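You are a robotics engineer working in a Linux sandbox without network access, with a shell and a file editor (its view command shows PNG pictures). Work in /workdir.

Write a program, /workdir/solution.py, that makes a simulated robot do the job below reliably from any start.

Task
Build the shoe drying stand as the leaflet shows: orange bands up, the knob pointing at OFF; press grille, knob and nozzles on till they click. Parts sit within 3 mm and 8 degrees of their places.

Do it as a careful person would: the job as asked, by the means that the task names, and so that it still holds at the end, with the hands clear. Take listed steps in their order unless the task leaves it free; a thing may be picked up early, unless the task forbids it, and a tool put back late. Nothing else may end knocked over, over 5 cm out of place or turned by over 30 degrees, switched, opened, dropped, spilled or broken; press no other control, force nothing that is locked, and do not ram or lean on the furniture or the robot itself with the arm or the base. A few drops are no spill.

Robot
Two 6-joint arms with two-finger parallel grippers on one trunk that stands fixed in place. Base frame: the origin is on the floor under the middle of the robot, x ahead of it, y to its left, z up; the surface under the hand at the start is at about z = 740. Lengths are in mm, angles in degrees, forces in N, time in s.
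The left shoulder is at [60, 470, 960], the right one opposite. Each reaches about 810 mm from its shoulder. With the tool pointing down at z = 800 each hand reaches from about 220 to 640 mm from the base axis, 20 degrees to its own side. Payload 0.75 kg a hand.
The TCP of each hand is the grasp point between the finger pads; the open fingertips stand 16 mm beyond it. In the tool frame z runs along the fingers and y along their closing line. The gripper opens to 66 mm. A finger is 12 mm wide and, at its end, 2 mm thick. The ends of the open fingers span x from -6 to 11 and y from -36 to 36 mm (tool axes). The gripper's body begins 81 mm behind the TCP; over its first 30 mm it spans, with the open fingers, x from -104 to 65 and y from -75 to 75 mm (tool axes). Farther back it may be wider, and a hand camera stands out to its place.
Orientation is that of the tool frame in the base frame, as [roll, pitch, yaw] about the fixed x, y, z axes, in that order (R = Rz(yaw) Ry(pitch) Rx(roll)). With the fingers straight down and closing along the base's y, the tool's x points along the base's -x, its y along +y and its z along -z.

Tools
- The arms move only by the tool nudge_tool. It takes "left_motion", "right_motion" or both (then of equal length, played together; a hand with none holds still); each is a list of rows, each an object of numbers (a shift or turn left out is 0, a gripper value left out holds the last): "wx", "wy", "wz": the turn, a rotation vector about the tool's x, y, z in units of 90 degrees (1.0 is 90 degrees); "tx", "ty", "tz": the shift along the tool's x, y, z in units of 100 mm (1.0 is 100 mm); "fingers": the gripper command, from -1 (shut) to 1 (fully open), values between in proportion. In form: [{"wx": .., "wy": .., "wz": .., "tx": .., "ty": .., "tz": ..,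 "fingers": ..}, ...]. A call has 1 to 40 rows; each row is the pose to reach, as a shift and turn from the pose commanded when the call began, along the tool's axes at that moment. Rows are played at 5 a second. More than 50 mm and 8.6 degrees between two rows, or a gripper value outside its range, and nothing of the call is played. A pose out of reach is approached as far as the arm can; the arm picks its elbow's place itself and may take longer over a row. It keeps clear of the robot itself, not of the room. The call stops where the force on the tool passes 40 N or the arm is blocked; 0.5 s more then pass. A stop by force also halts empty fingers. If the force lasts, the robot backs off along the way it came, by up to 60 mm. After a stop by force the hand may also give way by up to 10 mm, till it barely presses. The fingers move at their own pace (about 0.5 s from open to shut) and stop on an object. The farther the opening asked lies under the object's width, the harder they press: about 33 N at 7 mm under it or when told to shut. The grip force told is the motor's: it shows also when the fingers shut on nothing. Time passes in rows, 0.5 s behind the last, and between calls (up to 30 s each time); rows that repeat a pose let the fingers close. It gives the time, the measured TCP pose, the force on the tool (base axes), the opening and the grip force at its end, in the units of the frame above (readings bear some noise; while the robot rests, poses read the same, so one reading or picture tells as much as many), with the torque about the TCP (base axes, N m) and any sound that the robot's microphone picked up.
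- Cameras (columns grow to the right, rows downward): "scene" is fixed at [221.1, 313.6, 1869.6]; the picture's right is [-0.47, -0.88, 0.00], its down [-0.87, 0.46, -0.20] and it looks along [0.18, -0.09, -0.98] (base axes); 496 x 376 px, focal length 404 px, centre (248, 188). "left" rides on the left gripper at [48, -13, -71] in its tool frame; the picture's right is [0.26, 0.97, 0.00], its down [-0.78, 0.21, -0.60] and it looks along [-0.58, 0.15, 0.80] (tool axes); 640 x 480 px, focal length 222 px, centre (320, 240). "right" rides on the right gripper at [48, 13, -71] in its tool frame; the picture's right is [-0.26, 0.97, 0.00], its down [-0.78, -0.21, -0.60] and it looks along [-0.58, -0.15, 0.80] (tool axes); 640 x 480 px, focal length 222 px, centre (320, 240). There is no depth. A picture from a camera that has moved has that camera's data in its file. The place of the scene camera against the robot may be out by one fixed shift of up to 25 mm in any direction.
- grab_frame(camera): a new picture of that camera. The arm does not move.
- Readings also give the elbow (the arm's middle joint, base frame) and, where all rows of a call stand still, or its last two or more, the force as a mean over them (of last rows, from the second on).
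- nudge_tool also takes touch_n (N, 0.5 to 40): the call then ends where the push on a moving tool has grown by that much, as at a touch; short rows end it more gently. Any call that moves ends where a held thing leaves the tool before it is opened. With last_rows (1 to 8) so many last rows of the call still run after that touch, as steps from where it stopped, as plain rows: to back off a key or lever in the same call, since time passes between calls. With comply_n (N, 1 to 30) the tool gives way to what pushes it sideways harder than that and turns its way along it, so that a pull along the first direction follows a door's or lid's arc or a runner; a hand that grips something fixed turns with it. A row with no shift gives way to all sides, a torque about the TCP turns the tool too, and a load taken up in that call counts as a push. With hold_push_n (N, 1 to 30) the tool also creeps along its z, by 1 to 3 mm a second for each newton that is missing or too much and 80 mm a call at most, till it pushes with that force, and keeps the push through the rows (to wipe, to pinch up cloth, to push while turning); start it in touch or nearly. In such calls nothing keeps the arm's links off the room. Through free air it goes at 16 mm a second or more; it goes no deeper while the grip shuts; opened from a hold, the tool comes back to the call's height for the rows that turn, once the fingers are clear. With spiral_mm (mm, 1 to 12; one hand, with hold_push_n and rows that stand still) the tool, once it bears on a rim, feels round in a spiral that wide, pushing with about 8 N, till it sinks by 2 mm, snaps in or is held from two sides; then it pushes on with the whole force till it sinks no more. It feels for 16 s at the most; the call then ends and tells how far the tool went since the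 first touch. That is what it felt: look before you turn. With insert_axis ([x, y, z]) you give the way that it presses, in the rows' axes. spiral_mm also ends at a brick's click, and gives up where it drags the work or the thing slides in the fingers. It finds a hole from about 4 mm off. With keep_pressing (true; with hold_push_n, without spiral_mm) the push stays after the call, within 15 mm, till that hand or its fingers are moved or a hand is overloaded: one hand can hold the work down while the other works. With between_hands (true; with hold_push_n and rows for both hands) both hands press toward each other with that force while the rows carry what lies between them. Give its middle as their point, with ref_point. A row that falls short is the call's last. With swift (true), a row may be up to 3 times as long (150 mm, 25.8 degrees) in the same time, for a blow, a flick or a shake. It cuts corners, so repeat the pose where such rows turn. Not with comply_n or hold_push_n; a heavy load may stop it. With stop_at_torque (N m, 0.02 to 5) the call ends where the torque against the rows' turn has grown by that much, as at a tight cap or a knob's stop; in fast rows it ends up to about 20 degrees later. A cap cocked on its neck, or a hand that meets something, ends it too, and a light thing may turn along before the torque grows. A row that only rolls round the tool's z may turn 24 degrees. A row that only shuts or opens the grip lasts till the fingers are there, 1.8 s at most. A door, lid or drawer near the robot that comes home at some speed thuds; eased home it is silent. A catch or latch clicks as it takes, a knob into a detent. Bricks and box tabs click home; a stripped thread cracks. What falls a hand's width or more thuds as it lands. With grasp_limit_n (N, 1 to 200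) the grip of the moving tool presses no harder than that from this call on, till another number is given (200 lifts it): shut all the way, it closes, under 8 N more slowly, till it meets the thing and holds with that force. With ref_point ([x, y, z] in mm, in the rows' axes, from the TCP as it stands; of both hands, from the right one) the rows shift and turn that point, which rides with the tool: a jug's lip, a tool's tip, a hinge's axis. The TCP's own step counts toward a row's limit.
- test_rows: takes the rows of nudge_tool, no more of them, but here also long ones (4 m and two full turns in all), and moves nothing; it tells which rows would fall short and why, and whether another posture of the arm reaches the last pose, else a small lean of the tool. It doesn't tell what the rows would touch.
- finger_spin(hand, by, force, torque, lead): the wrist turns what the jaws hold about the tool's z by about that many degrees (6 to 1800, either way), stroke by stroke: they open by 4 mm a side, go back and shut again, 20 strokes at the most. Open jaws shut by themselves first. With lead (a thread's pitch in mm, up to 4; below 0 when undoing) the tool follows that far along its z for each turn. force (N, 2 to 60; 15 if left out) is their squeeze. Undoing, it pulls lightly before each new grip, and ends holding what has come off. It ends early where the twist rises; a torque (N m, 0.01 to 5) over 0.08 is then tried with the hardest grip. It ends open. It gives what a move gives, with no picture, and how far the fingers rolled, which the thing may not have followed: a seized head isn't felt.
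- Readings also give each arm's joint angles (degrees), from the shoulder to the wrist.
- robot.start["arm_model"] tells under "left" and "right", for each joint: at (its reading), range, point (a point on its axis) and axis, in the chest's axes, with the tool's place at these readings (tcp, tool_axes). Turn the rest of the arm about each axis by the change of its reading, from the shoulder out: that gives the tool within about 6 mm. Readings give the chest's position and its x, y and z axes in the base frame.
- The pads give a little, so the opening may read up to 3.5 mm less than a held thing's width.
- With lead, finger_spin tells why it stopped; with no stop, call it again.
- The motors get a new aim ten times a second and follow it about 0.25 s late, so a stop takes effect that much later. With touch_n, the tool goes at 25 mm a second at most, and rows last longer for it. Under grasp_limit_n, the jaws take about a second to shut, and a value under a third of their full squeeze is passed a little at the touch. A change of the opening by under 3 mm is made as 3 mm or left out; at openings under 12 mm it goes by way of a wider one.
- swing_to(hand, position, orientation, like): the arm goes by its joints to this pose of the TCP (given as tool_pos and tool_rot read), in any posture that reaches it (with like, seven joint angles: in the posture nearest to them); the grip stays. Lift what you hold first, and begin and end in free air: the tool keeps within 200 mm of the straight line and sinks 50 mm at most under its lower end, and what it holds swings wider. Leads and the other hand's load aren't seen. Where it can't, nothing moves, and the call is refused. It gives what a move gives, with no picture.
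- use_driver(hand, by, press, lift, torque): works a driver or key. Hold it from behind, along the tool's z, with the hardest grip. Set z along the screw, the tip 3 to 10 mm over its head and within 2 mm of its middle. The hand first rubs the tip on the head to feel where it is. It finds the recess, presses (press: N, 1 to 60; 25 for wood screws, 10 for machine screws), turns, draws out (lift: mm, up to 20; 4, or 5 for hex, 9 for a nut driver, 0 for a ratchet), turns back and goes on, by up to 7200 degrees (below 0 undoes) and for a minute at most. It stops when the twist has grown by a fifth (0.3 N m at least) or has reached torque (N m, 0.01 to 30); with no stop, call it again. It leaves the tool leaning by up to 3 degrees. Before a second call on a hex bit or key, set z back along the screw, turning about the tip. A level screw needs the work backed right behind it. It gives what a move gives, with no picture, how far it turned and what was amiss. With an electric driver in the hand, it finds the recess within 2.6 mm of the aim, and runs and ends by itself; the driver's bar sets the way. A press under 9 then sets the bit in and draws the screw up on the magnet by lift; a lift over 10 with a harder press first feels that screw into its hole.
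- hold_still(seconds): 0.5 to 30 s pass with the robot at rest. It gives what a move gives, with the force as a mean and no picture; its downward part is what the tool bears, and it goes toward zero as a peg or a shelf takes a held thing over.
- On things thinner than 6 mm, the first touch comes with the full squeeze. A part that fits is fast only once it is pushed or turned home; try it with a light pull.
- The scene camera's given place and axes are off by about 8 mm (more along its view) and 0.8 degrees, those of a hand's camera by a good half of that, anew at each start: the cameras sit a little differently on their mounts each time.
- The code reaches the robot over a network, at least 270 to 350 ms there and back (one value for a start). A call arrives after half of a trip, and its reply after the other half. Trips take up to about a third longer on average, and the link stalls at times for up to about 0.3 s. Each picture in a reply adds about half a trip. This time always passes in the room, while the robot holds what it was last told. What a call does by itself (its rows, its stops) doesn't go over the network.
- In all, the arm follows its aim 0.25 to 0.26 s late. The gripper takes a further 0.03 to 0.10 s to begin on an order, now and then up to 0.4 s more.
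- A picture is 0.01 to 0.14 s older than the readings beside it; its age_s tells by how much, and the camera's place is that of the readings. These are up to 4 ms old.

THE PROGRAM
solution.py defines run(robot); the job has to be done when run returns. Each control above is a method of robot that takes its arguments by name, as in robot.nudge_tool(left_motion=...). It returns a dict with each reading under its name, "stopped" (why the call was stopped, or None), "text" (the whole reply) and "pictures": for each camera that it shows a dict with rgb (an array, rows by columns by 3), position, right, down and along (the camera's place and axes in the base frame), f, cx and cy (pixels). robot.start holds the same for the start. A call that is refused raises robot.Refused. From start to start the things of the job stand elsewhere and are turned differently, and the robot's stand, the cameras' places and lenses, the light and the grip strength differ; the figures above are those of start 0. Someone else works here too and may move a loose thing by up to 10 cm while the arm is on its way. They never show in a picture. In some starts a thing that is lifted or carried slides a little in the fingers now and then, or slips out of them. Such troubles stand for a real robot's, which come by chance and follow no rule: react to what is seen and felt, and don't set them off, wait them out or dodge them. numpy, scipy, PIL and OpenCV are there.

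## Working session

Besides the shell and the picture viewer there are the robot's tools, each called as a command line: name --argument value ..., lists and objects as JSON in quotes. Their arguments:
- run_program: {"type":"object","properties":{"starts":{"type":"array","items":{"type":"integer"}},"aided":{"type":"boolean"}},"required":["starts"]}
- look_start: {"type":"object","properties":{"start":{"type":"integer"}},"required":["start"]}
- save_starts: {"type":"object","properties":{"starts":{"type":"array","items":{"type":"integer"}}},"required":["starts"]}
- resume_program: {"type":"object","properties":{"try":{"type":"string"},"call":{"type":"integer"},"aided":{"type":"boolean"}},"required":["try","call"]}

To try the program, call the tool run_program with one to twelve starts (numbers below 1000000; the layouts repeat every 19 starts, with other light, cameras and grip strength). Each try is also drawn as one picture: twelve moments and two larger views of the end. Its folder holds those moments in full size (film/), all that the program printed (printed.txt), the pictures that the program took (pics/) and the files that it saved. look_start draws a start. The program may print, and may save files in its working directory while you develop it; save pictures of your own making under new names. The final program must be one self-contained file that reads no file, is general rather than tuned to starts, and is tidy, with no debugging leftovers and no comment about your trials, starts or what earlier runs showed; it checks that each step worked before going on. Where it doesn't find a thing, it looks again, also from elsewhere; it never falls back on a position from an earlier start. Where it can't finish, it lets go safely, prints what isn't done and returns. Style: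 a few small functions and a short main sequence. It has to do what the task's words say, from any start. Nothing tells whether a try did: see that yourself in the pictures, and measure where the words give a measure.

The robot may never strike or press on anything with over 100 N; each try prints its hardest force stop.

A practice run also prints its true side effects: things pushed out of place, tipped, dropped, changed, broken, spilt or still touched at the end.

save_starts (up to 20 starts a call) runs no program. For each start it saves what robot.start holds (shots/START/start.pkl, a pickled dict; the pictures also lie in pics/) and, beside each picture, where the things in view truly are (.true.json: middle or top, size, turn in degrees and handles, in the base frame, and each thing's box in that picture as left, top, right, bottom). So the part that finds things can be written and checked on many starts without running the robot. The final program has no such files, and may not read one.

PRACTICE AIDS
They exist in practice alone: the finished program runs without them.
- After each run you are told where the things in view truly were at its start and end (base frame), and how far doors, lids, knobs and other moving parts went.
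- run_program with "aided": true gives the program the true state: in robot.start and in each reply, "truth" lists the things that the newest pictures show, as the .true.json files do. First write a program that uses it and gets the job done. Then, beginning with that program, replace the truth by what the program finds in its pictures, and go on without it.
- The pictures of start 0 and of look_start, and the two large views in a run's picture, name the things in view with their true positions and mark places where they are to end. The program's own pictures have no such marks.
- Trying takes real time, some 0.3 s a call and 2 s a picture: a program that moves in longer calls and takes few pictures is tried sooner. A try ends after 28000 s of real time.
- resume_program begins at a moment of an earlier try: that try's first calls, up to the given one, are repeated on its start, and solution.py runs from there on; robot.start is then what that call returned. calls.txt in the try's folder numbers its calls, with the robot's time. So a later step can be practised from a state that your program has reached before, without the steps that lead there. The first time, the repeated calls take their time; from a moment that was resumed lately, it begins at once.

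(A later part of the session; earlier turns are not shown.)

run_program --starts '[108,109,110,112,113,114,115,116,117,118,119,120]'

```text
start 108: the program ran to its end; ended at 1212 s after 484 calls; force stops 0; side effects: none; picture: runs/035_start108/film.png
truly, at the start (base frame, mm): drying stand base middle [560.0, 129.0, 778.0], turned -71.0 degrees; drip cup middle [331.0, 541.0, 747.0], turned -104.0 degrees; short air tube middle [577.0, -349.0, 782.0], turned -116.0 degrees; cedar insert middle [723.0, 437.0, 755.0], turned 102.0 degrees; drip cup middle [592.0, -166.0, 747.0], turned 48.0 degrees; short air tube middle [377.0, 377.0, 782.0], turned 58.0 degrees; cedar insert middle [439.0, 548.0, 755.0], turned -160.0 degrees; drip cup middle [515.0, 602.0, 747.0], turned 94.0 degrees; long air tube middle [331.0, 135.0, 805.0], turned -25.0 degrees; cedar insert middle [387.0, -143.0, 755.0], turned -64.0 degrees; drip cup middle [401.0, -215.0, 747.0], turned -5.0 degrees; long air tube middle [538.0, 459.0, 805.0], turned -124.0 degrees; cedar insert middle [318.0, -249.0, 755.0], turned 118.0 degrees; air filter middle [307.0, -23.0, 749.0], turned 40.0 degrees; air nozzle middle [572.0, 379.0, 761.0], turned 113.0 degrees; air nozzle middle [484.0, 387.0, 761.0], turned 177.0 degrees
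truly, at the end (base frame, mm): drying stand base middle [559.0, 129.0, 778.0], turned -71.0 degrees; drip cup middle [547.0, 264.0, 793.0], turned -114.0 degrees; short air tube middle [575.0, 181.0, 832.0], turned -155.0 degrees; drip cup middle [632.0, 15.0, 793.0], turned 4.0 degrees; short air tube middle [547.0, 264.0, 832.0], turned -173.0 degrees; drip cup middle [575.0, 181.0, 793.0], turned 109.0 degrees; long air tube middle [632.0, 15.0, 855.0], turned 111.0 degrees; drip cup middle [604.0, 98.0, 793.0], turned -82.0 degrees; long air tube middle [604.0, 98.0, 855.0], turned -103.0 degrees; air nozzle middle [575.0, 181.0, 885.0], turned -161.0 degrees; air nozzle middle [547.0, 264.0, 886.0], turned 80.0 degrees; air nozzle middle [633.0, 15.0, 931.0], turned -161.0 degrees; air nozzle middle [604.0, 98.0, 931.0], turned -160.0 degrees; filter grille middle [493.0, 200.0, 798.0], turned -137.0 degrees; timer knob middle [550.0, 33.0, 796.0], turned -74.0 degrees; folded teal t-shirt middle [470.0, 900.0, 771.0], turned -89.0 degrees
The stand is built.

start 109: the program ran to its end; ended at 1189 s after 474 calls; force stops 0; side effects: none; picture: runs/035_start109/film.png
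truly, at the start (base frame, mm): drying stand base middle [560.0, 132.0, 778.0], turned 65.0 degrees; drip cup middle [468.0, 402.0, 747.0], turned 176.0 degrees; short air tube middle [303.0, 22.0, 782.0], turned -75.0 degrees; cedar insert middle [433.0, 569.0, 755.0], turned 108.0 degrees; drip cup middle [550.0, -111.0, 747.0], turned -7.0 degrees; short air tube middle [450.0, 512.0, 782.0], turned 178.0 degrees; cedar insert middle [575.0, 414.0, 755.0], turned -138.0 degrees; drip cup middle [318.0, 443.0, 747.0], turned 140.0 degrees; long air tube middle [343.0, -58.0, 805.0], turned -62.0 degrees; cedar insert middle [318.0, 115.0, 755.0], turned -64.0 degrees; drip cup middle [393.0, -184.0, 747.0], turned 48.0 degrees; long air tube middle [375.0, 521.0, 805.0], turned -5.0 degrees; cedar insert middle [335.0, 240.0, 755.0], turned 174.0 degrees; air filter middle [272.0, 233.0, 749.0], turned 176.0 degrees; air nozzle middle [623.0, 488.0, 761.0], turned -81.0 degrees; air nozzle middle [519.0, 490.0, 761.0], turned -152.0 degrees
truly, at the end (base frame, mm): drying stand base middle [560.0, 132.0, 778.0], turned 65.0 degrees; drip cup middle [586.0, 265.0, 793.0], turned -47.0 degrees; short air tube middle [475.0, 26.0, 832.0], turned 15.0 degrees; drip cup middle [512.0, 106.0, 793.0], turned 124.0 degrees; short air tube middle [512.0, 105.0, 832.0], turned 36.0 degrees; drip cup middle [549.0, 186.0, 793.0], turned 31.0 degrees; long air tube middle [549.0, 185.0, 855.0], turned -87.0 degrees; drip cup middle [475.0, 26.0, 793.0], turned -18.0 degrees; long air tube middle [587.0, 266.0, 855.0], turned 10.0 degrees; air nozzle middle [586.0, 265.0, 931.0], turned 86.0 degrees; air nozzle middle [550.0, 186.0, 931.0], turned -136.0 degrees; air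 nozzle middle [512.0, 106.0, 886.0], turned 161.0 degrees; air nozzle middle [476.0, 26.0, 886.0], turned -167.0 degrees; filter grille middle [559.0, 36.0, 798.0], turned -153.0 degrees; timer knob middle [633.0, 195.0, 796.0], turned 70.0 degrees
The stand is built.

start 110: the program ran to its end; ended at 1200 s after 498 calls; force stops 0; side effects: none; picture: runs/035_start110/film.png
truly, at the start (base frame, mm): drying stand base middle [529.0, 210.0, 778.0], turned -94.0 degrees; drip cup middle [439.0, 693.0, 747.0], turned -113.0 degrees; short air tube middle [602.0, -144.0, 782.0], turned -128.0 degrees; cedar insert middle [517.0, 533.0, 755.0], turned -84.0 degrees; drip cup middle [515.0, -206.0, 747.0], turned 46.0 degrees; short air tube middle [314.0, 371.0, 782.0], turned 150.0 degrees; cedar insert middle [442.0, 545.0, 755.0], turned 61.0 degrees; drip cup middle [373.0, 509.0, 747.0], turned 156.0 degrees; long air tube middle [490.0, -63.0, 805.0], turned 150.0 degrees; cedar insert middle [354.0, -241.0, 755.0], turned 7.0 degrees; drip cup middle [410.0, -15.0, 747.0], turned 15.0 degrees; long air tube middle [403.0, 376.0, 805.0], turned -163.0 degrees; cedar insert middle [317.0, 46.0, 755.0], turned -64.0 degrees; air filter middle [489.0, 471.0, 749.0], turned 156.0 degrees; air nozzle middle [746.0, 608.0, 761.0], turned -19.0 degrees; air nozzle middle [339.0, 676.0, 761.0], turned -62.0 degrees
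truly, at the end (base frame, mm): drying stand base middle [529.0, 210.0, 778.0], turned -94.0 degrees; drip cup middle [571.0, 340.0, 793.0], turned -108.0 degrees; short air tube middle [564.0, 252.0, 832.0], turned 133.0 degrees; drip cup middle [551.0, 77.0, 793.0], turned 24.0 degrees; short air tube middle [571.0, 340.0, 832.0], turned 35.0 degrees; drip cup middle [564.0, 252.0, 793.0], turned 160.0 degrees; long air tube middle [551.0, 76.0, 855.0], turned -172.0 degrees; cedar insert middle [551.0, 76.0, 919.0], turned 100.0 degrees; drip cup middle [557.0, 164.0, 793.0], turned 51.0 degrees; air filter middle [495.0, 300.0, 795.0], turned -133.0 degrees; air nozzle middle [564.0, 252.0, 885.0], turned -177.0 degrees; air nozzle middle [571.0, 340.0, 885.0], turned 87.0 degrees; air nozzle middle [552.0, 77.0, 930.0], turned -152.0 degrees; air nozzle middle [558.0, 164.0, 930.0], turned 128.0 degrees; filter grille middle [496.0, 301.0, 798.0], turned -154.0 degrees; timer knob middle [483.0, 125.0, 796.0], turned -93.0 degrees
The stand is built.

start 112: the program ran to its end; ended at 1065 s after 432 calls; force stops 0; side effects: none; picture: runs/035_start112/film.png
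truly, at the start (base frame, mm): drying stand base middle [513.0, 175.0, 778.0], turned -90.0 degrees; drip cup middle [287.0, 560.0, 747.0], turned 154.0 degrees; short air tube middle [651.0, 75.0, 782.0], turned -30.0 degrees; cedar insert middle [490.0, 459.0, 755.0], turned 112.0 degrees; drip cup middle [300.0, -88.0, 747.0], turned 45.0 degrees; short air tube middle [654.0, 531.0, 782.0], turned -141.0 degrees; cedar insert middle [298.0, 342.0, 755.0], turned -133.0 degrees; drip cup middle [409.0, 450.0, 747.0], turned 175.0 degrees; long air tube middle [603.0, -228.0, 805.0], turned -166.0 degrees; cedar insert middle [353.0, 219.0, 755.0], turned -51.0 degrees; drip cup middle [338.0, -196.0, 747.0], turned 127.0 degrees; long air tube middle [386.0, 347.0, 805.0], turned 89.0 degrees; cedar insert middle [390.0, 3.0, 755.0], turned -3.0 degrees; air filter middle [374.0, 157.0, 749.0], turned -78.0 degrees; air nozzle middle [387.0, 582.0, 761.0], turned 38.0 degrees; air nozzle middle [547.0, 544.0, 761.0], turned 159.0 degrees
truly, at the end (base frame, mm): drying stand base middle [513.0, 175.0, 778.0], turned -90.0 degrees; drip cup middle [545.0, 307.0, 793.0], turned 174.0 degrees; short air tube middle [544.0, 219.0, 832.0], turned 23.0 degrees; drip cup middle [545.0, 131.0, 793.0], turned 164.0 degrees; short air tube middle [545.0, 308.0, 832.0], turned -159.0 degrees; drip cup middle [544.0, 219.0, 793.0], turned 28.0 degrees; long air tube middle [544.0, 43.0, 855.0], turned -85.0 degrees; drip cup middle [544.0, 42.0, 793.0], turned -141.0 degrees; long air tube middle [545.0, 131.0, 855.0], turned 13.0 degrees; cedar insert middle [545.0, 43.0, 919.0], turned -24.0 degrees; air filter middle [474.0, 263.0, 795.0], turned 174.0 degrees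; air nozzle middle [545.0, 307.0, 885.0], turned 91.0 degrees; air nozzle middle [545.0, 219.0, 885.0], turned -158.0 degrees; air nozzle middle [545.0, 43.0, 931.0], turned -109.0 degrees; air nozzle middle [545.0, 131.0, 930.0], turned -167.0 degrees; filter grille middle [473.0, 263.0, 798.0], turned -94.0 degrees
The stand is built.

start 113: the program ran to its end; ended at 1135 s after 443 calls; force stops 0; side effects: none; picture: runs/035_start113/film.png
truly, at the start (base frame, mm): drying stand base middle [547.0, 79.0, 778.0], turned -92.0 degrees; drip cup middle [325.0, 571.0, 747.0], turned -37.0 degrees; short air tube middle [653.0, -149.0, 782.0], turned -5.0 degrees; cedar insert middle [301.0, 336.0, 755.0], turned -78.0 degrees; drip cup middle [391.0, 190.0, 747.0], turned 132.0 degrees; short air tube middle [559.0, 510.0, 782.0], turned -20.0 degrees; cedar insert middle [482.0, 280.0, 755.0], turned 179.0 degrees; drip cup middle [367.0, 413.0, 747.0], turned -36.0 degrees; long air tube middle [337.0, -137.0, 805.0], turned -43.0 degrees; cedar insert middle [569.0, -126.0, 755.0], turned 83.0 degrees; drip cup middle [431.0, -241.0, 747.0], turned 3.0 degrees; long air tube middle [635.0, 408.0, 805.0], turned 128.0 degrees; cedar insert middle [337.0, -323.0, 755.0], turned 115.0 degrees; air filter middle [308.0, 24.0, 749.0], turned 3.0 degrees; air nozzle middle [535.0, 651.0, 761.0], turned -25.0 degrees; air nozzle middle [545.0, 337.0, 761.0], turned -95.0 degrees
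truly, at the end (base frame, mm): drying stand base middle [547.0, 79.0, 778.0], turned -92.0 degrees; drip cup middle [584.0, 210.0, 793.0], turned 169.0 degrees; short air tube middle [580.0, 121.0, 832.0], turned -72.0 degrees; drip cup middle [577.0, 34.0, 793.0], turned 59.0 degrees; short air tube middle [584.0, 210.0, 832.0], turned -169.0 degrees; drip cup middle [581.0, 122.0, 793.0], turned -147.0 degrees; long air tube middle [573.0, -54.0, 855.0], turned -3.0 degrees; cedar insert middle [576.0, 34.0, 919.0], turned 168.0 degrees; drip cup middle [573.0, -55.0, 793.0], turned -138.0 degrees; long air tube middle [577.0, 34.0, 855.0], turned 153.0 degrees; air filter middle [510.0, 169.0, 795.0], turned 75.0 degrees; air nozzle middle [584.0, 210.0, 885.0], turned 89.0 degrees; air nozzle middle [581.0, 122.0, 886.0], turned -162.0 degrees; air nozzle middle [578.0, 34.0, 931.0], turned -163.0 degrees; air nozzle middle [574.0, -54.0, 931.0], turned 168.0 degrees; filter grille middle [510.0, 168.0, 798.0], turned 58.0 degrees
The stand is built.

start 114: the program ran to its end; ended at 1207 s after 473 calls; force stops 0; side effects: none; picture: runs/035_start114/film.png
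truly, at the start (base frame, mm): drying stand base middle [464.0, 270.0, 778.0], turned -91.0 degrees; drip cup middle [362.0, 513.0, 747.0], turned -163.0 degrees; short air tube middle [328.0, 55.0, 782.0], turned -122.0 degrees; cedar insert middle [317.0, 586.0, 755.0], turned -146.0 degrees; drip cup middle [264.0, -45.0, 747.0], turned 151.0 degrees; short air tube middle [461.0, 715.0, 782.0], turned -129.0 degrees; cedar insert middle [578.0, 652.0, 755.0], turned -171.0 degrees; drip cup middle [267.0, 683.0, 747.0], turned -121.0 degrees; long air tube middle [427.0, -91.0, 805.0], turned 32.0 degrees; cedar insert middle [331.0, 346.0, 755.0], turned 2.0 degrees; drip cup middle [274.0, -132.0, 747.0], turned 106.0 degrees; long air tube middle [297.0, 418.0, 805.0], turned -107.0 degrees; cedar insert middle [608.0, -75.0, 755.0], turned 172.0 degrees; air filter middle [600.0, 79.0, 749.0], turned -178.0 degrees; air nozzle middle [342.0, 739.0, 761.0], turned 91.0 degrees; air nozzle middle [481.0, 612.0, 761.0], turned 152.0 degrees
truly, at the end (base frame, mm): drying stand base middle [464.0, 270.0, 778.0], turned -91.0 degrees; drip cup middle [497.0, 314.0, 793.0], turned 73.0 degrees; short air tube middle [497.0, 314.0, 832.0], turned -123.0 degrees; drip cup middle [495.0, 226.0, 793.0], turned 34.0 degrees; short air tube middle [499.0, 402.0, 832.0], turned -5.0 degrees; drip cup middle [498.0, 402.0, 793.0], turned 97.0 degrees; long air tube middle [494.0, 138.0, 855.0], turned 123.0 degrees; drip cup middle [493.0, 138.0, 793.0], turned -112.0 degrees; long air tube middle [495.0, 226.0, 855.0], turned -167.0 degrees; cedar insert middle [495.0, 138.0, 919.0], turned 69.0 degrees; air filter middle [427.0, 359.0, 795.0], turned 143.0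 degrees; air nozzle middle [499.0, 402.0, 885.0], turned 88.0 degrees; air nozzle middle [497.0, 314.0, 886.0], turned -165.0 degrees; air nozzle middle [495.0, 225.0, 930.0], turned 68.0 degrees; air nozzle middle [494.0, 139.0, 931.0], turned -100.0 degrees; filter grille middle [426.0, 359.0, 798.0], turned -96.0 degrees
Trying again: the cedar insert is not where it was.
The stand is built.

start 115: the program ran to its end; ended at 1282 s after 504 calls; force stops 0; side effects: none; picture: runs/035_start115/film.png
truly, at the start (base frame, mm): drying stand base middle [525.0, 140.0, 778.0], turned -89.0 degrees; drip cup middle [334.0, 626.0, 747.0], turned -149.0 degrees; short air tube middle [674.0, 64.0, 782.0], turned 48.0 degrees; cedar insert middle [405.0, 352.0, 755.0], turned 61.0 degrees; drip cup middle [559.0, -155.0, 747.0], turned -91.0 degrees; short air tube middle [550.0, 355.0, 782.0], turned 125.0 degrees; cedar insert middle [407.0, 106.0, 755.0], turned -161.0 degrees; drip cup middle [327.0, 236.0, 747.0], turned -109.0 degrees; long air tube middle [294.0, -112.0, 805.0], turned 98.0 degrees; cedar insert middle [336.0, 3.0, 755.0], turned -63.0 degrees; drip cup middle [327.0, -185.0, 747.0], turned 28.0 degrees; long air tube middle [551.0, 444.0, 805.0], turned -166.0 degrees; cedar insert middle [497.0, -237.0, 755.0], turned 123.0 degrees; air filter middle [300.0, 79.0, 749.0], turned 102.0 degrees; air nozzle middle [468.0, 421.0, 761.0], turned -148.0 degrees; air nozzle middle [536.0, 516.0, 761.0], turned -131.0 degrees
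truly, at the end (base frame, mm): drying stand base middle [524.0, 140.0, 778.0], turned -89.0 degrees; drip cup middle [553.0, 273.0, 793.0], turned 174.0 degrees; short air tube middle [555.0, 185.0, 832.0], turned 106.0 degrees; drip cup middle [557.0, 97.0, 793.0], turned 158.0 degrees; short air tube middle [554.0, 273.0, 832.0], turned -73.0 degrees; drip cup middle [555.0, 185.0, 793.0], turned -59.0 degrees; long air tube middle [558.0, 9.0, 855.0], turned 168.0 degrees; cedar insert middle [557.0, 96.0, 919.0], turned -18.0 degrees; drip cup middle [558.0, 8.0, 793.0], turned -59.0 degrees; long air tube middle [557.0, 97.0, 855.0], turned -102.0 degrees; air filter middle [482.0, 228.0, 795.0], turned 146.0 degrees; air nozzle middle [555.0, 185.0, 886.0], turned -158.0 degrees; air nozzle middle [554.0, 272.0, 886.0], turned 82.0 degrees; air nozzle middle [560.0, 9.0, 931.0], turned -164.0 degrees; air nozzle middle [557.0, 97.0, 931.0], turned -149.0 degrees; filter grille middle [482.0, 227.0, 798.0], turned -163.0 degrees
Trying again: the drip cup is not where it was.
The stand is built.

start 116: the program ran to its end; ended at 1082 s after 443 calls; force stops 0; side effects: none; picture: runs/035_start116/film.png
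truly, at the start (base frame, mm): drying stand base middle [498.0, 207.0, 778.0], turned -95.0 degrees; drip cup middle [290.0, 429.0, 747.0], turned -145.0 degrees; short air tube middle [330.0, 226.0, 782.0], turned -132.0 degrees; cedar insert middle [599.0, 629.0, 755.0], turned 20.0 degrees; drip cup middle [474.0, -53.0, 747.0], turned 113.0 degrees; short air tube middle [666.0, 331.0, 782.0], turned -36.0 degrees; cedar insert middle [511.0, 504.0, 755.0], turned -153.0 degrees; drip cup middle [310.0, 554.0, 747.0], turned -164.0 degrees; long air tube middle [313.0, 26.0, 805.0], turned 5.0 degrees; cedar insert middle [560.0, -205.0, 755.0], turned 152.0 degrees; drip cup middle [356.0, -38.0, 747.0], turned 172.0 degrees; long air tube middle [443.0, 746.0, 805.0], turned -84.0 degrees; cedar insert middle [348.0, -245.0, 755.0], turned 79.0 degrees; air filter middle [470.0, 440.0, 749.0], turned 111.0 degrees; air nozzle middle [377.0, 471.0, 761.0], turned -87.0 degrees; air nozzle middle [317.0, 652.0, 761.0], turned -66.0 degrees
truly, at the end (base frame, mm): drying stand base middle [498.0, 207.0, 778.0], turned -95.0 degrees; drip cup middle [535.0, 248.0, 793.0], turned -89.0 degrees; short air tube middle [534.0, 248.0, 832.0], turned 173.0 degrees; drip cup middle [518.0, 73.0, 793.0], turned 79.0 degrees; short air tube middle [543.0, 336.0, 832.0], turned -117.0 degrees; drip cup middle [543.0, 336.0, 793.0], turned 169.0 degrees; long air tube middle [518.0, 72.0, 855.0], turned 61.0 degrees; drip cup middle [526.0, 161.0, 793.0], turned -174.0 degrees; long air tube middle [526.0, 160.0, 855.0], turned -113.0 degrees; cedar insert middle [519.0, 72.0, 919.0], turned 158.0 degrees; air filter middle [468.0, 298.0, 795.0], turned -73.0 degrees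; air nozzle middle [535.0, 248.0, 886.0], turned -167.0 degrees; air nozzle middle [543.0, 335.0, 885.0], turned 103.0 degrees; air nozzle middle [526.0, 160.0, 930.0], turned -140.0 degrees; air nozzle middle [518.0, 73.0, 931.0], turned -95.0 degrees; filter grille middle [467.0, 298.0, 798.0], turned -77.0 degrees
The stand is built.

start 117: the program ran to its end; ended at 1228 s after 505 calls; force stops 0; side effects: none; picture: runs/035_start117/film.png
truly, at the start (base frame, mm): drying stand base middle [563.0, 275.0, 778.0], turned -90.0 degrees; drip cup middle [327.0, 554.0, 747.0], turned 0.0 degrees; short air tube middle [704.0, 162.0, 782.0], turned 125.0 degrees; cedar insert middle [698.0, 477.0, 755.0], turned 73.0 degrees; drip cup middle [555.0, -112.0, 747.0], turned -119.0 degrees; short air tube middle [681.0, 286.0, 782.0], turned -42.0 degrees; cedar insert middle [400.0, 521.0, 755.0], turned -106.0 degrees; drip cup middle [479.0, 540.0, 747.0], turned -140.0 degrees; long air tube middle [497.0, -6.0, 805.0], turned -10.0 degrees; cedar insert middle [392.0, -198.0, 755.0], turned -120.0 degrees; drip cup middle [376.0, -23.0, 747.0], turned 178.0 degrees; long air tube middle [566.0, 543.0, 805.0], turned 11.0 degrees; cedar insert middle [350.0, 143.0, 755.0], turned -136.0 degrees; air filter middle [444.0, 107.0, 749.0], turned -73.0 degrees; air nozzle middle [368.0, 724.0, 761.0], turned 27.0 degrees; air nozzle middle [546.0, 731.0, 761.0], turned 98.0 degrees
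truly, at the end (base frame, mm): drying stand base middle [563.0, 275.0, 778.0], turned -90.0 degrees; drip cup middle [595.0, 407.0, 793.0], turned 109.0 degrees; short air tube middle [595.0, 318.0, 832.0], turned -178.0 degrees; drip cup middle [595.0, 143.0, 793.0], turned -74.0 degrees; short air tube middle [595.0, 407.0, 832.0], turned -120.0 degrees; drip cup middle [595.0, 319.0, 793.0], turned -87.0 degrees; long air tube middle [595.0, 143.0, 855.0], turned 7.0 degrees; drip cup middle [595.0, 231.0, 793.0], turned 118.0 degrees; long air tube middle [595.0, 231.0, 855.0], turned -140.0 degrees; air filter middle [524.0, 363.0, 795.0], turned -73.0 degrees; air nozzle middle [595.0, 319.0, 885.0], turned -159.0 degrees; air nozzle middle [595.0, 407.0, 885.0], turned 102.0 degrees; air nozzle middle [594.0, 231.0, 930.0], turned -150.0 degrees; air nozzle middle [594.0, 143.0, 930.0], turned -130.0 degrees; filter grille middle [523.0, 363.0, 798.0], turned -141.0 degrees; timer knob middle [523.0, 187.0, 796.0], turned -105.0 degrees
Trying again: the drip cup is not where it was.
The stand is built.

start 118: the program ran to its end; ended at 1151 s after 478 calls; force stops 0; side effects: none; picture: runs/035_start118/film.png
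truly, at the start (base frame, mm): drying stand base middle [582.0, 221.0, 778.0], turned 74.0 degrees; drip cup middle [410.0, 322.0, 747.0], turned 13.0 degrees; short air tube middle [496.0, -79.0, 782.0], turned -39.0 degrees; cedar insert middle [581.0, 571.0, 755.0], turned 108.0 degrees; drip cup middle [321.0, -31.0, 747.0], turned -97.0 degrees; short air tube middle [306.0, 558.0, 782.0], turned 167.0 degrees; cedar insert middle [383.0, 510.0, 755.0], turned 72.0 degrees; drip cup middle [448.0, 674.0, 747.0], turned -97.0 degrees; long air tube middle [552.0, -184.0, 805.0], turned -28.0 degrees; cedar insert middle [563.0, -32.0, 755.0], turned 178.0 degrees; drip cup middle [413.0, -213.0, 747.0], turned -172.0 degrees; long air tube middle [654.0, 471.0, 805.0], turned 74.0 degrees; cedar insert middle [409.0, -9.0, 755.0], turned -38.0 degrees; air filter middle [389.0, 47.0, 749.0], turned -167.0 degrees; air nozzle middle [654.0, 573.0, 761.0], turned -139.0 degrees; air nozzle middle [354.0, 747.0, 761.0], turned -178.0 degrees
truly, at the end (base frame, mm): drying stand base middle [582.0, 221.0, 778.0], turned 74.0 degrees; drip cup middle [563.0, 273.0, 793.0], turned 9.0 degrees; short air tube middle [515.0, 103.0, 832.0], turned -83.0 degrees; drip cup middle [539.0, 187.0, 793.0], turned -71.0 degrees; short air tube middle [538.0, 187.0, 832.0], turned -130.0 degrees; drip cup middle [587.0, 357.0, 793.0], turned 104.0 degrees; long air tube middle [563.0, 272.0, 855.0], turned -136.0 degrees; drip cup middle [514.0, 103.0, 793.0], turned -75.0 degrees; long air tube middle [586.0, 357.0, 855.0], turned 8.0 degrees; air nozzle middle [563.0, 273.0, 930.0], turned -137.0 degrees; air nozzle middle [586.0, 357.0, 930.0], turned 86.0 degrees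; air nozzle middle [539.0, 188.0, 885.0], turned 172.0 degrees; air nozzle middle [515.0, 103.0, 886.0], turned -105.0 degrees; filter grille middle [596.0, 126.0, 798.0], turned 58.0 degrees; timer knob middle [644.0, 295.0, 796.0], turned 75.0 degrees
The stand is built.

start 119: the program ran to its end; ended at 1111 s after 439 calls; force stops 0; side effects: none; picture: runs/035_start119/film.png
truly, at the start (base frame, mm): drying stand base middle [447.0, 240.0, 778.0], turned 87.0 degrees; drip cup middle [541.0, 509.0, 747.0], turned -165.0 degrees; short air tube middle [597.0, -45.0, 782.0], turned 57.0 degrees; cedar insert middle [564.0, 313.0, 755.0], turned 123.0 degrees; drip cup middle [320.0, -51.0, 747.0], turned -145.0 degrees; short air tube middle [566.0, 259.0, 782.0], turned -131.0 degrees; cedar insert middle [292.0, 454.0, 755.0], turned 26.0 degrees; drip cup middle [449.0, 733.0, 747.0], turned -129.0 degrees; long air tube middle [569.0, -214.0, 805.0], turned -10.0 degrees; cedar insert middle [278.0, 31.0, 755.0], turned 78.0 degrees; drip cup middle [316.0, -167.0, 747.0], turned 177.0 degrees; long air tube middle [322.0, 307.0, 805.0], turned -103.0 degrees; cedar insert middle [354.0, -249.0, 755.0], turned -32.0 degrees; air filter middle [342.0, 29.0, 749.0], turned -77.0 degrees; air nozzle middle [489.0, 645.0, 761.0], turned 159.0 degrees; air nozzle middle [420.0, 498.0, 761.0], turned -59.0 degrees
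truly, at the end (base frame, mm): drying stand base middle [447.0, 240.0, 778.0], turned 87.0 degrees; drip cup middle [417.0, 286.0, 793.0], turned 38.0 degrees; short air tube middle [408.0, 110.0, 832.0], turned 103.0 degrees; drip cup middle [412.0, 198.0, 793.0], turned -179.0 degrees; short air tube middle [413.0, 198.0, 832.0], turned 175.0 degrees; drip cup middle [421.0, 374.0, 793.0], turned 40.0 degrees; long air tube middle [417.0, 286.0, 855.0], turned -161.0 degrees; drip cup middle [408.0, 109.0, 793.0], turned -36.0 degrees; long air tube middle [421.0, 374.0, 855.0], turned -67.0 degrees; air filter middle [482.0, 151.0, 795.0], turned -145.0 degrees; air nozzle middle [421.0, 374.0, 930.0], turned 60.0 degrees; air nozzle middle [417.0, 286.0, 930.0], turned -113.0 degrees; air nozzle middle [408.0, 110.0, 885.0], turned -167.0 degrees; air nozzle middle [413.0, 198.0, 885.0], turned -101.0 degrees; filter grille middle [483.0, 150.0, 798.0], turned -46.0 degrees; timer knob middle [491.0, 326.0, 796.0], turned 87.0 degrees
The stand is built.

start 120: the program ran to its end; ended at 1092 s after 447 calls; force stops 0; side effects: none; picture: runs/035_start120/film.png
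truly, at the start (base frame, mm): drying stand base middle [484.0, 319.0, 778.0], turned -88.0 degrees; drip cup middle [338.0, 707.0, 747.0], turned -114.0 degrees; short air tube middle [624.0, -15.0, 782.0], turned 80.0 degrees; cedar insert middle [339.0, 826.0, 755.0], turned 20.0 degrees; drip cup middle [328.0, 53.0, 747.0], turned 126.0 degrees; short air tube middle [712.0, 519.0, 782.0], turned -66.0 degrees; cedar insert middle [525.0, 755.0, 755.0], turned -99.0 degrees; drip cup middle [300.0, 611.0, 747.0], turned 54.0 degrees; long air tube middle [302.0, 182.0, 805.0], turned -49.0 degrees; cedar insert middle [308.0, 284.0, 755.0], turned 79.0 degrees; drip cup middle [331.0, -118.0, 747.0], turned -42.0 degrees; long air tube middle [793.0, 565.0, 805.0], turned -170.0 degrees; cedar insert middle [647.0, 124.0, 755.0], turned 153.0 degrees; air filter middle [620.0, 328.0, 749.0], turned -151.0 degrees; air nozzle middle [544.0, 546.0, 761.0], turned 111.0 degrees; air nozzle middle [514.0, 651.0, 761.0], turned -137.0 degrees
truly, at the end (base frame, mm): drying stand base middle [484.0, 319.0, 778.0], turned -88.0 degrees; drip cup middle [512.0, 452.0, 793.0], turned 76.0 degrees; short air tube middle [514.0, 365.0, 832.0], turned -129.0 degrees; drip cup middle [516.0, 277.0, 793.0], turned -124.0 degrees; short air tube middle [512.0, 452.0, 832.0], turned 178.0 degrees; drip cup middle [514.0, 364.0, 793.0], turned 58.0 degrees; long air tube middle [519.0, 188.0, 855.0], turned -32.0 degrees; drip cup middle [519.0, 189.0, 793.0], turned -61.0 degrees; long air tube middle [517.0, 276.0, 855.0], turned 89.0 degrees; air filter middle [442.0, 406.0, 795.0], turned 29.0 degrees; air nozzle middle [514.0, 364.0, 885.0], turned 93.0 degrees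; air nozzle middle [512.0, 452.0, 885.0], turned 92.0 degrees; air nozzle middle [519.0, 188.0, 930.0], turned -133.0 degrees; air nozzle middle [517.0, 276.0, 930.0], turned 58.0 degrees; filter grille middle [441.0, 406.0, 798.0], turned 71.0 degrees; timer knob middle [446.0, 230.0, 796.0], turned -88.0 degrees
The stand is built.
```

```bash
cd /workdir && ls runs/035_start117 && cat runs/035_start117/printed.txt | head -20 && grep -n -i "knob" src/*.py | cut -c1-170
```

```text
calls.txt
film
film.png
pics
printed.txt
solution.py
Trying again: the drip cup is not where it was.
The stand is built.
src/b_things.py:53:KNOB = turned("knob", "red", [(13.6, 0), (13, 17.5), (12, 18.5)], POINTER, (lathe([(3.3, 0)]), "dark"))
src/c_views.py:186:def fit_pointer(views, knob):
src/c_views.py:187:    """Turns the knob to where its pointer runs, which is also seen in front of a finger."""
src/c_views.py:188:    pointer, views = Thing(KNOB, knob.pose), [copy(view) for view in views]
src/c_views.py:190:    pointer.put(knob.pose, (0, 0, 20, 1, 1, 0), knob.pose)
src/c_views.py:194:    knob.pose = knob.pose @ spin(pointer.error[2])
src/c_views.py:198:    """Fits a part to close views, the knob and a nozzle by their markings as well, and gives its support."""
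src/c_views.py:204:    if part.kind is KNOB:
src/d_find.py:7:HOLLOW = {GRILLE: ((20, 0), (24.2, 0)), KNOB: ((1.2, 0), (7.5, 0))}  # rings in the foot's hole and beside it
src/d_find.py:8:COLOURED = {CUP: 4, CEDAR: 4, FILTER: 1, KNOB: 1}
src/d_find.py:159:    yaws = range(0, 360, 24) if way == "lying" or kind is KNOB else [0]
src/g_plan.py:7:         KNOB: ((12, 7, 0), (15, 4, 1), (16, 2, 4), (7, 5, 4)), CUP: ((13.5, 8, 0), (14, 4, 1), (9, 2, 4)),
src/g_plan.py:81:    kind, keyed = part.kind, part.kind is KNOB and not part.tumbled
src/h_bench.py:14:SEATS = [Seat(FILTER, WELL, 54, DECK), Seat(GRILLE, WELL, 54, DECK), Seat(KNOB, SHAFT, 58, DECK + 1),
src/h_bench.py:20:PLAINEST_FIRST = (CUP, LONG_TUBE, FILTER, KNOB, CEDAR, NOZZLE, SHORT_TUBE, GRILLE)
src/h_bench.py:68:        return math.hypot(x, y), z, np.linalg.norm(turn_of(local)) if part.kind is KNOB else angle(local[:3, 2], UP)
src/i_work.py:14:HOOKS = {FILTER: Hook(9, -4, 2.5, 0), GRILLE: Hook(12, 5, -3, 1), KNOB: Hook(20, 5.5, -3.5, -1.3),
src/i_work.py:19:SNUG = {GRILLE: 1.5, KNOB: 1, NOZZLE: 6}
src/i_work.py:101:            view, turns = arm.look(), kind is KNOB or abs(part.pose[2, 2]) < 0.9
src/i_work.py:126:            part.put(guess, (1.5, 5, 1.5 + 3 * (part.kind is KNOB), 3, 1.5, 3), arm.tool)
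src/i_work.py:253:            if seat.kind is not KNOB:
src/i_work.py:274:        """Turns the knob on its shaft till it is seen to point at OFF."""
src/i_work.py:278:            note("knob off by", miss)
src/i_work.py:348:        if seat.kind is KNOB:
src/i_work.py:358:        if seat.kind is KNOB and turn > min(3 + 2 * self.presses, 8):
```

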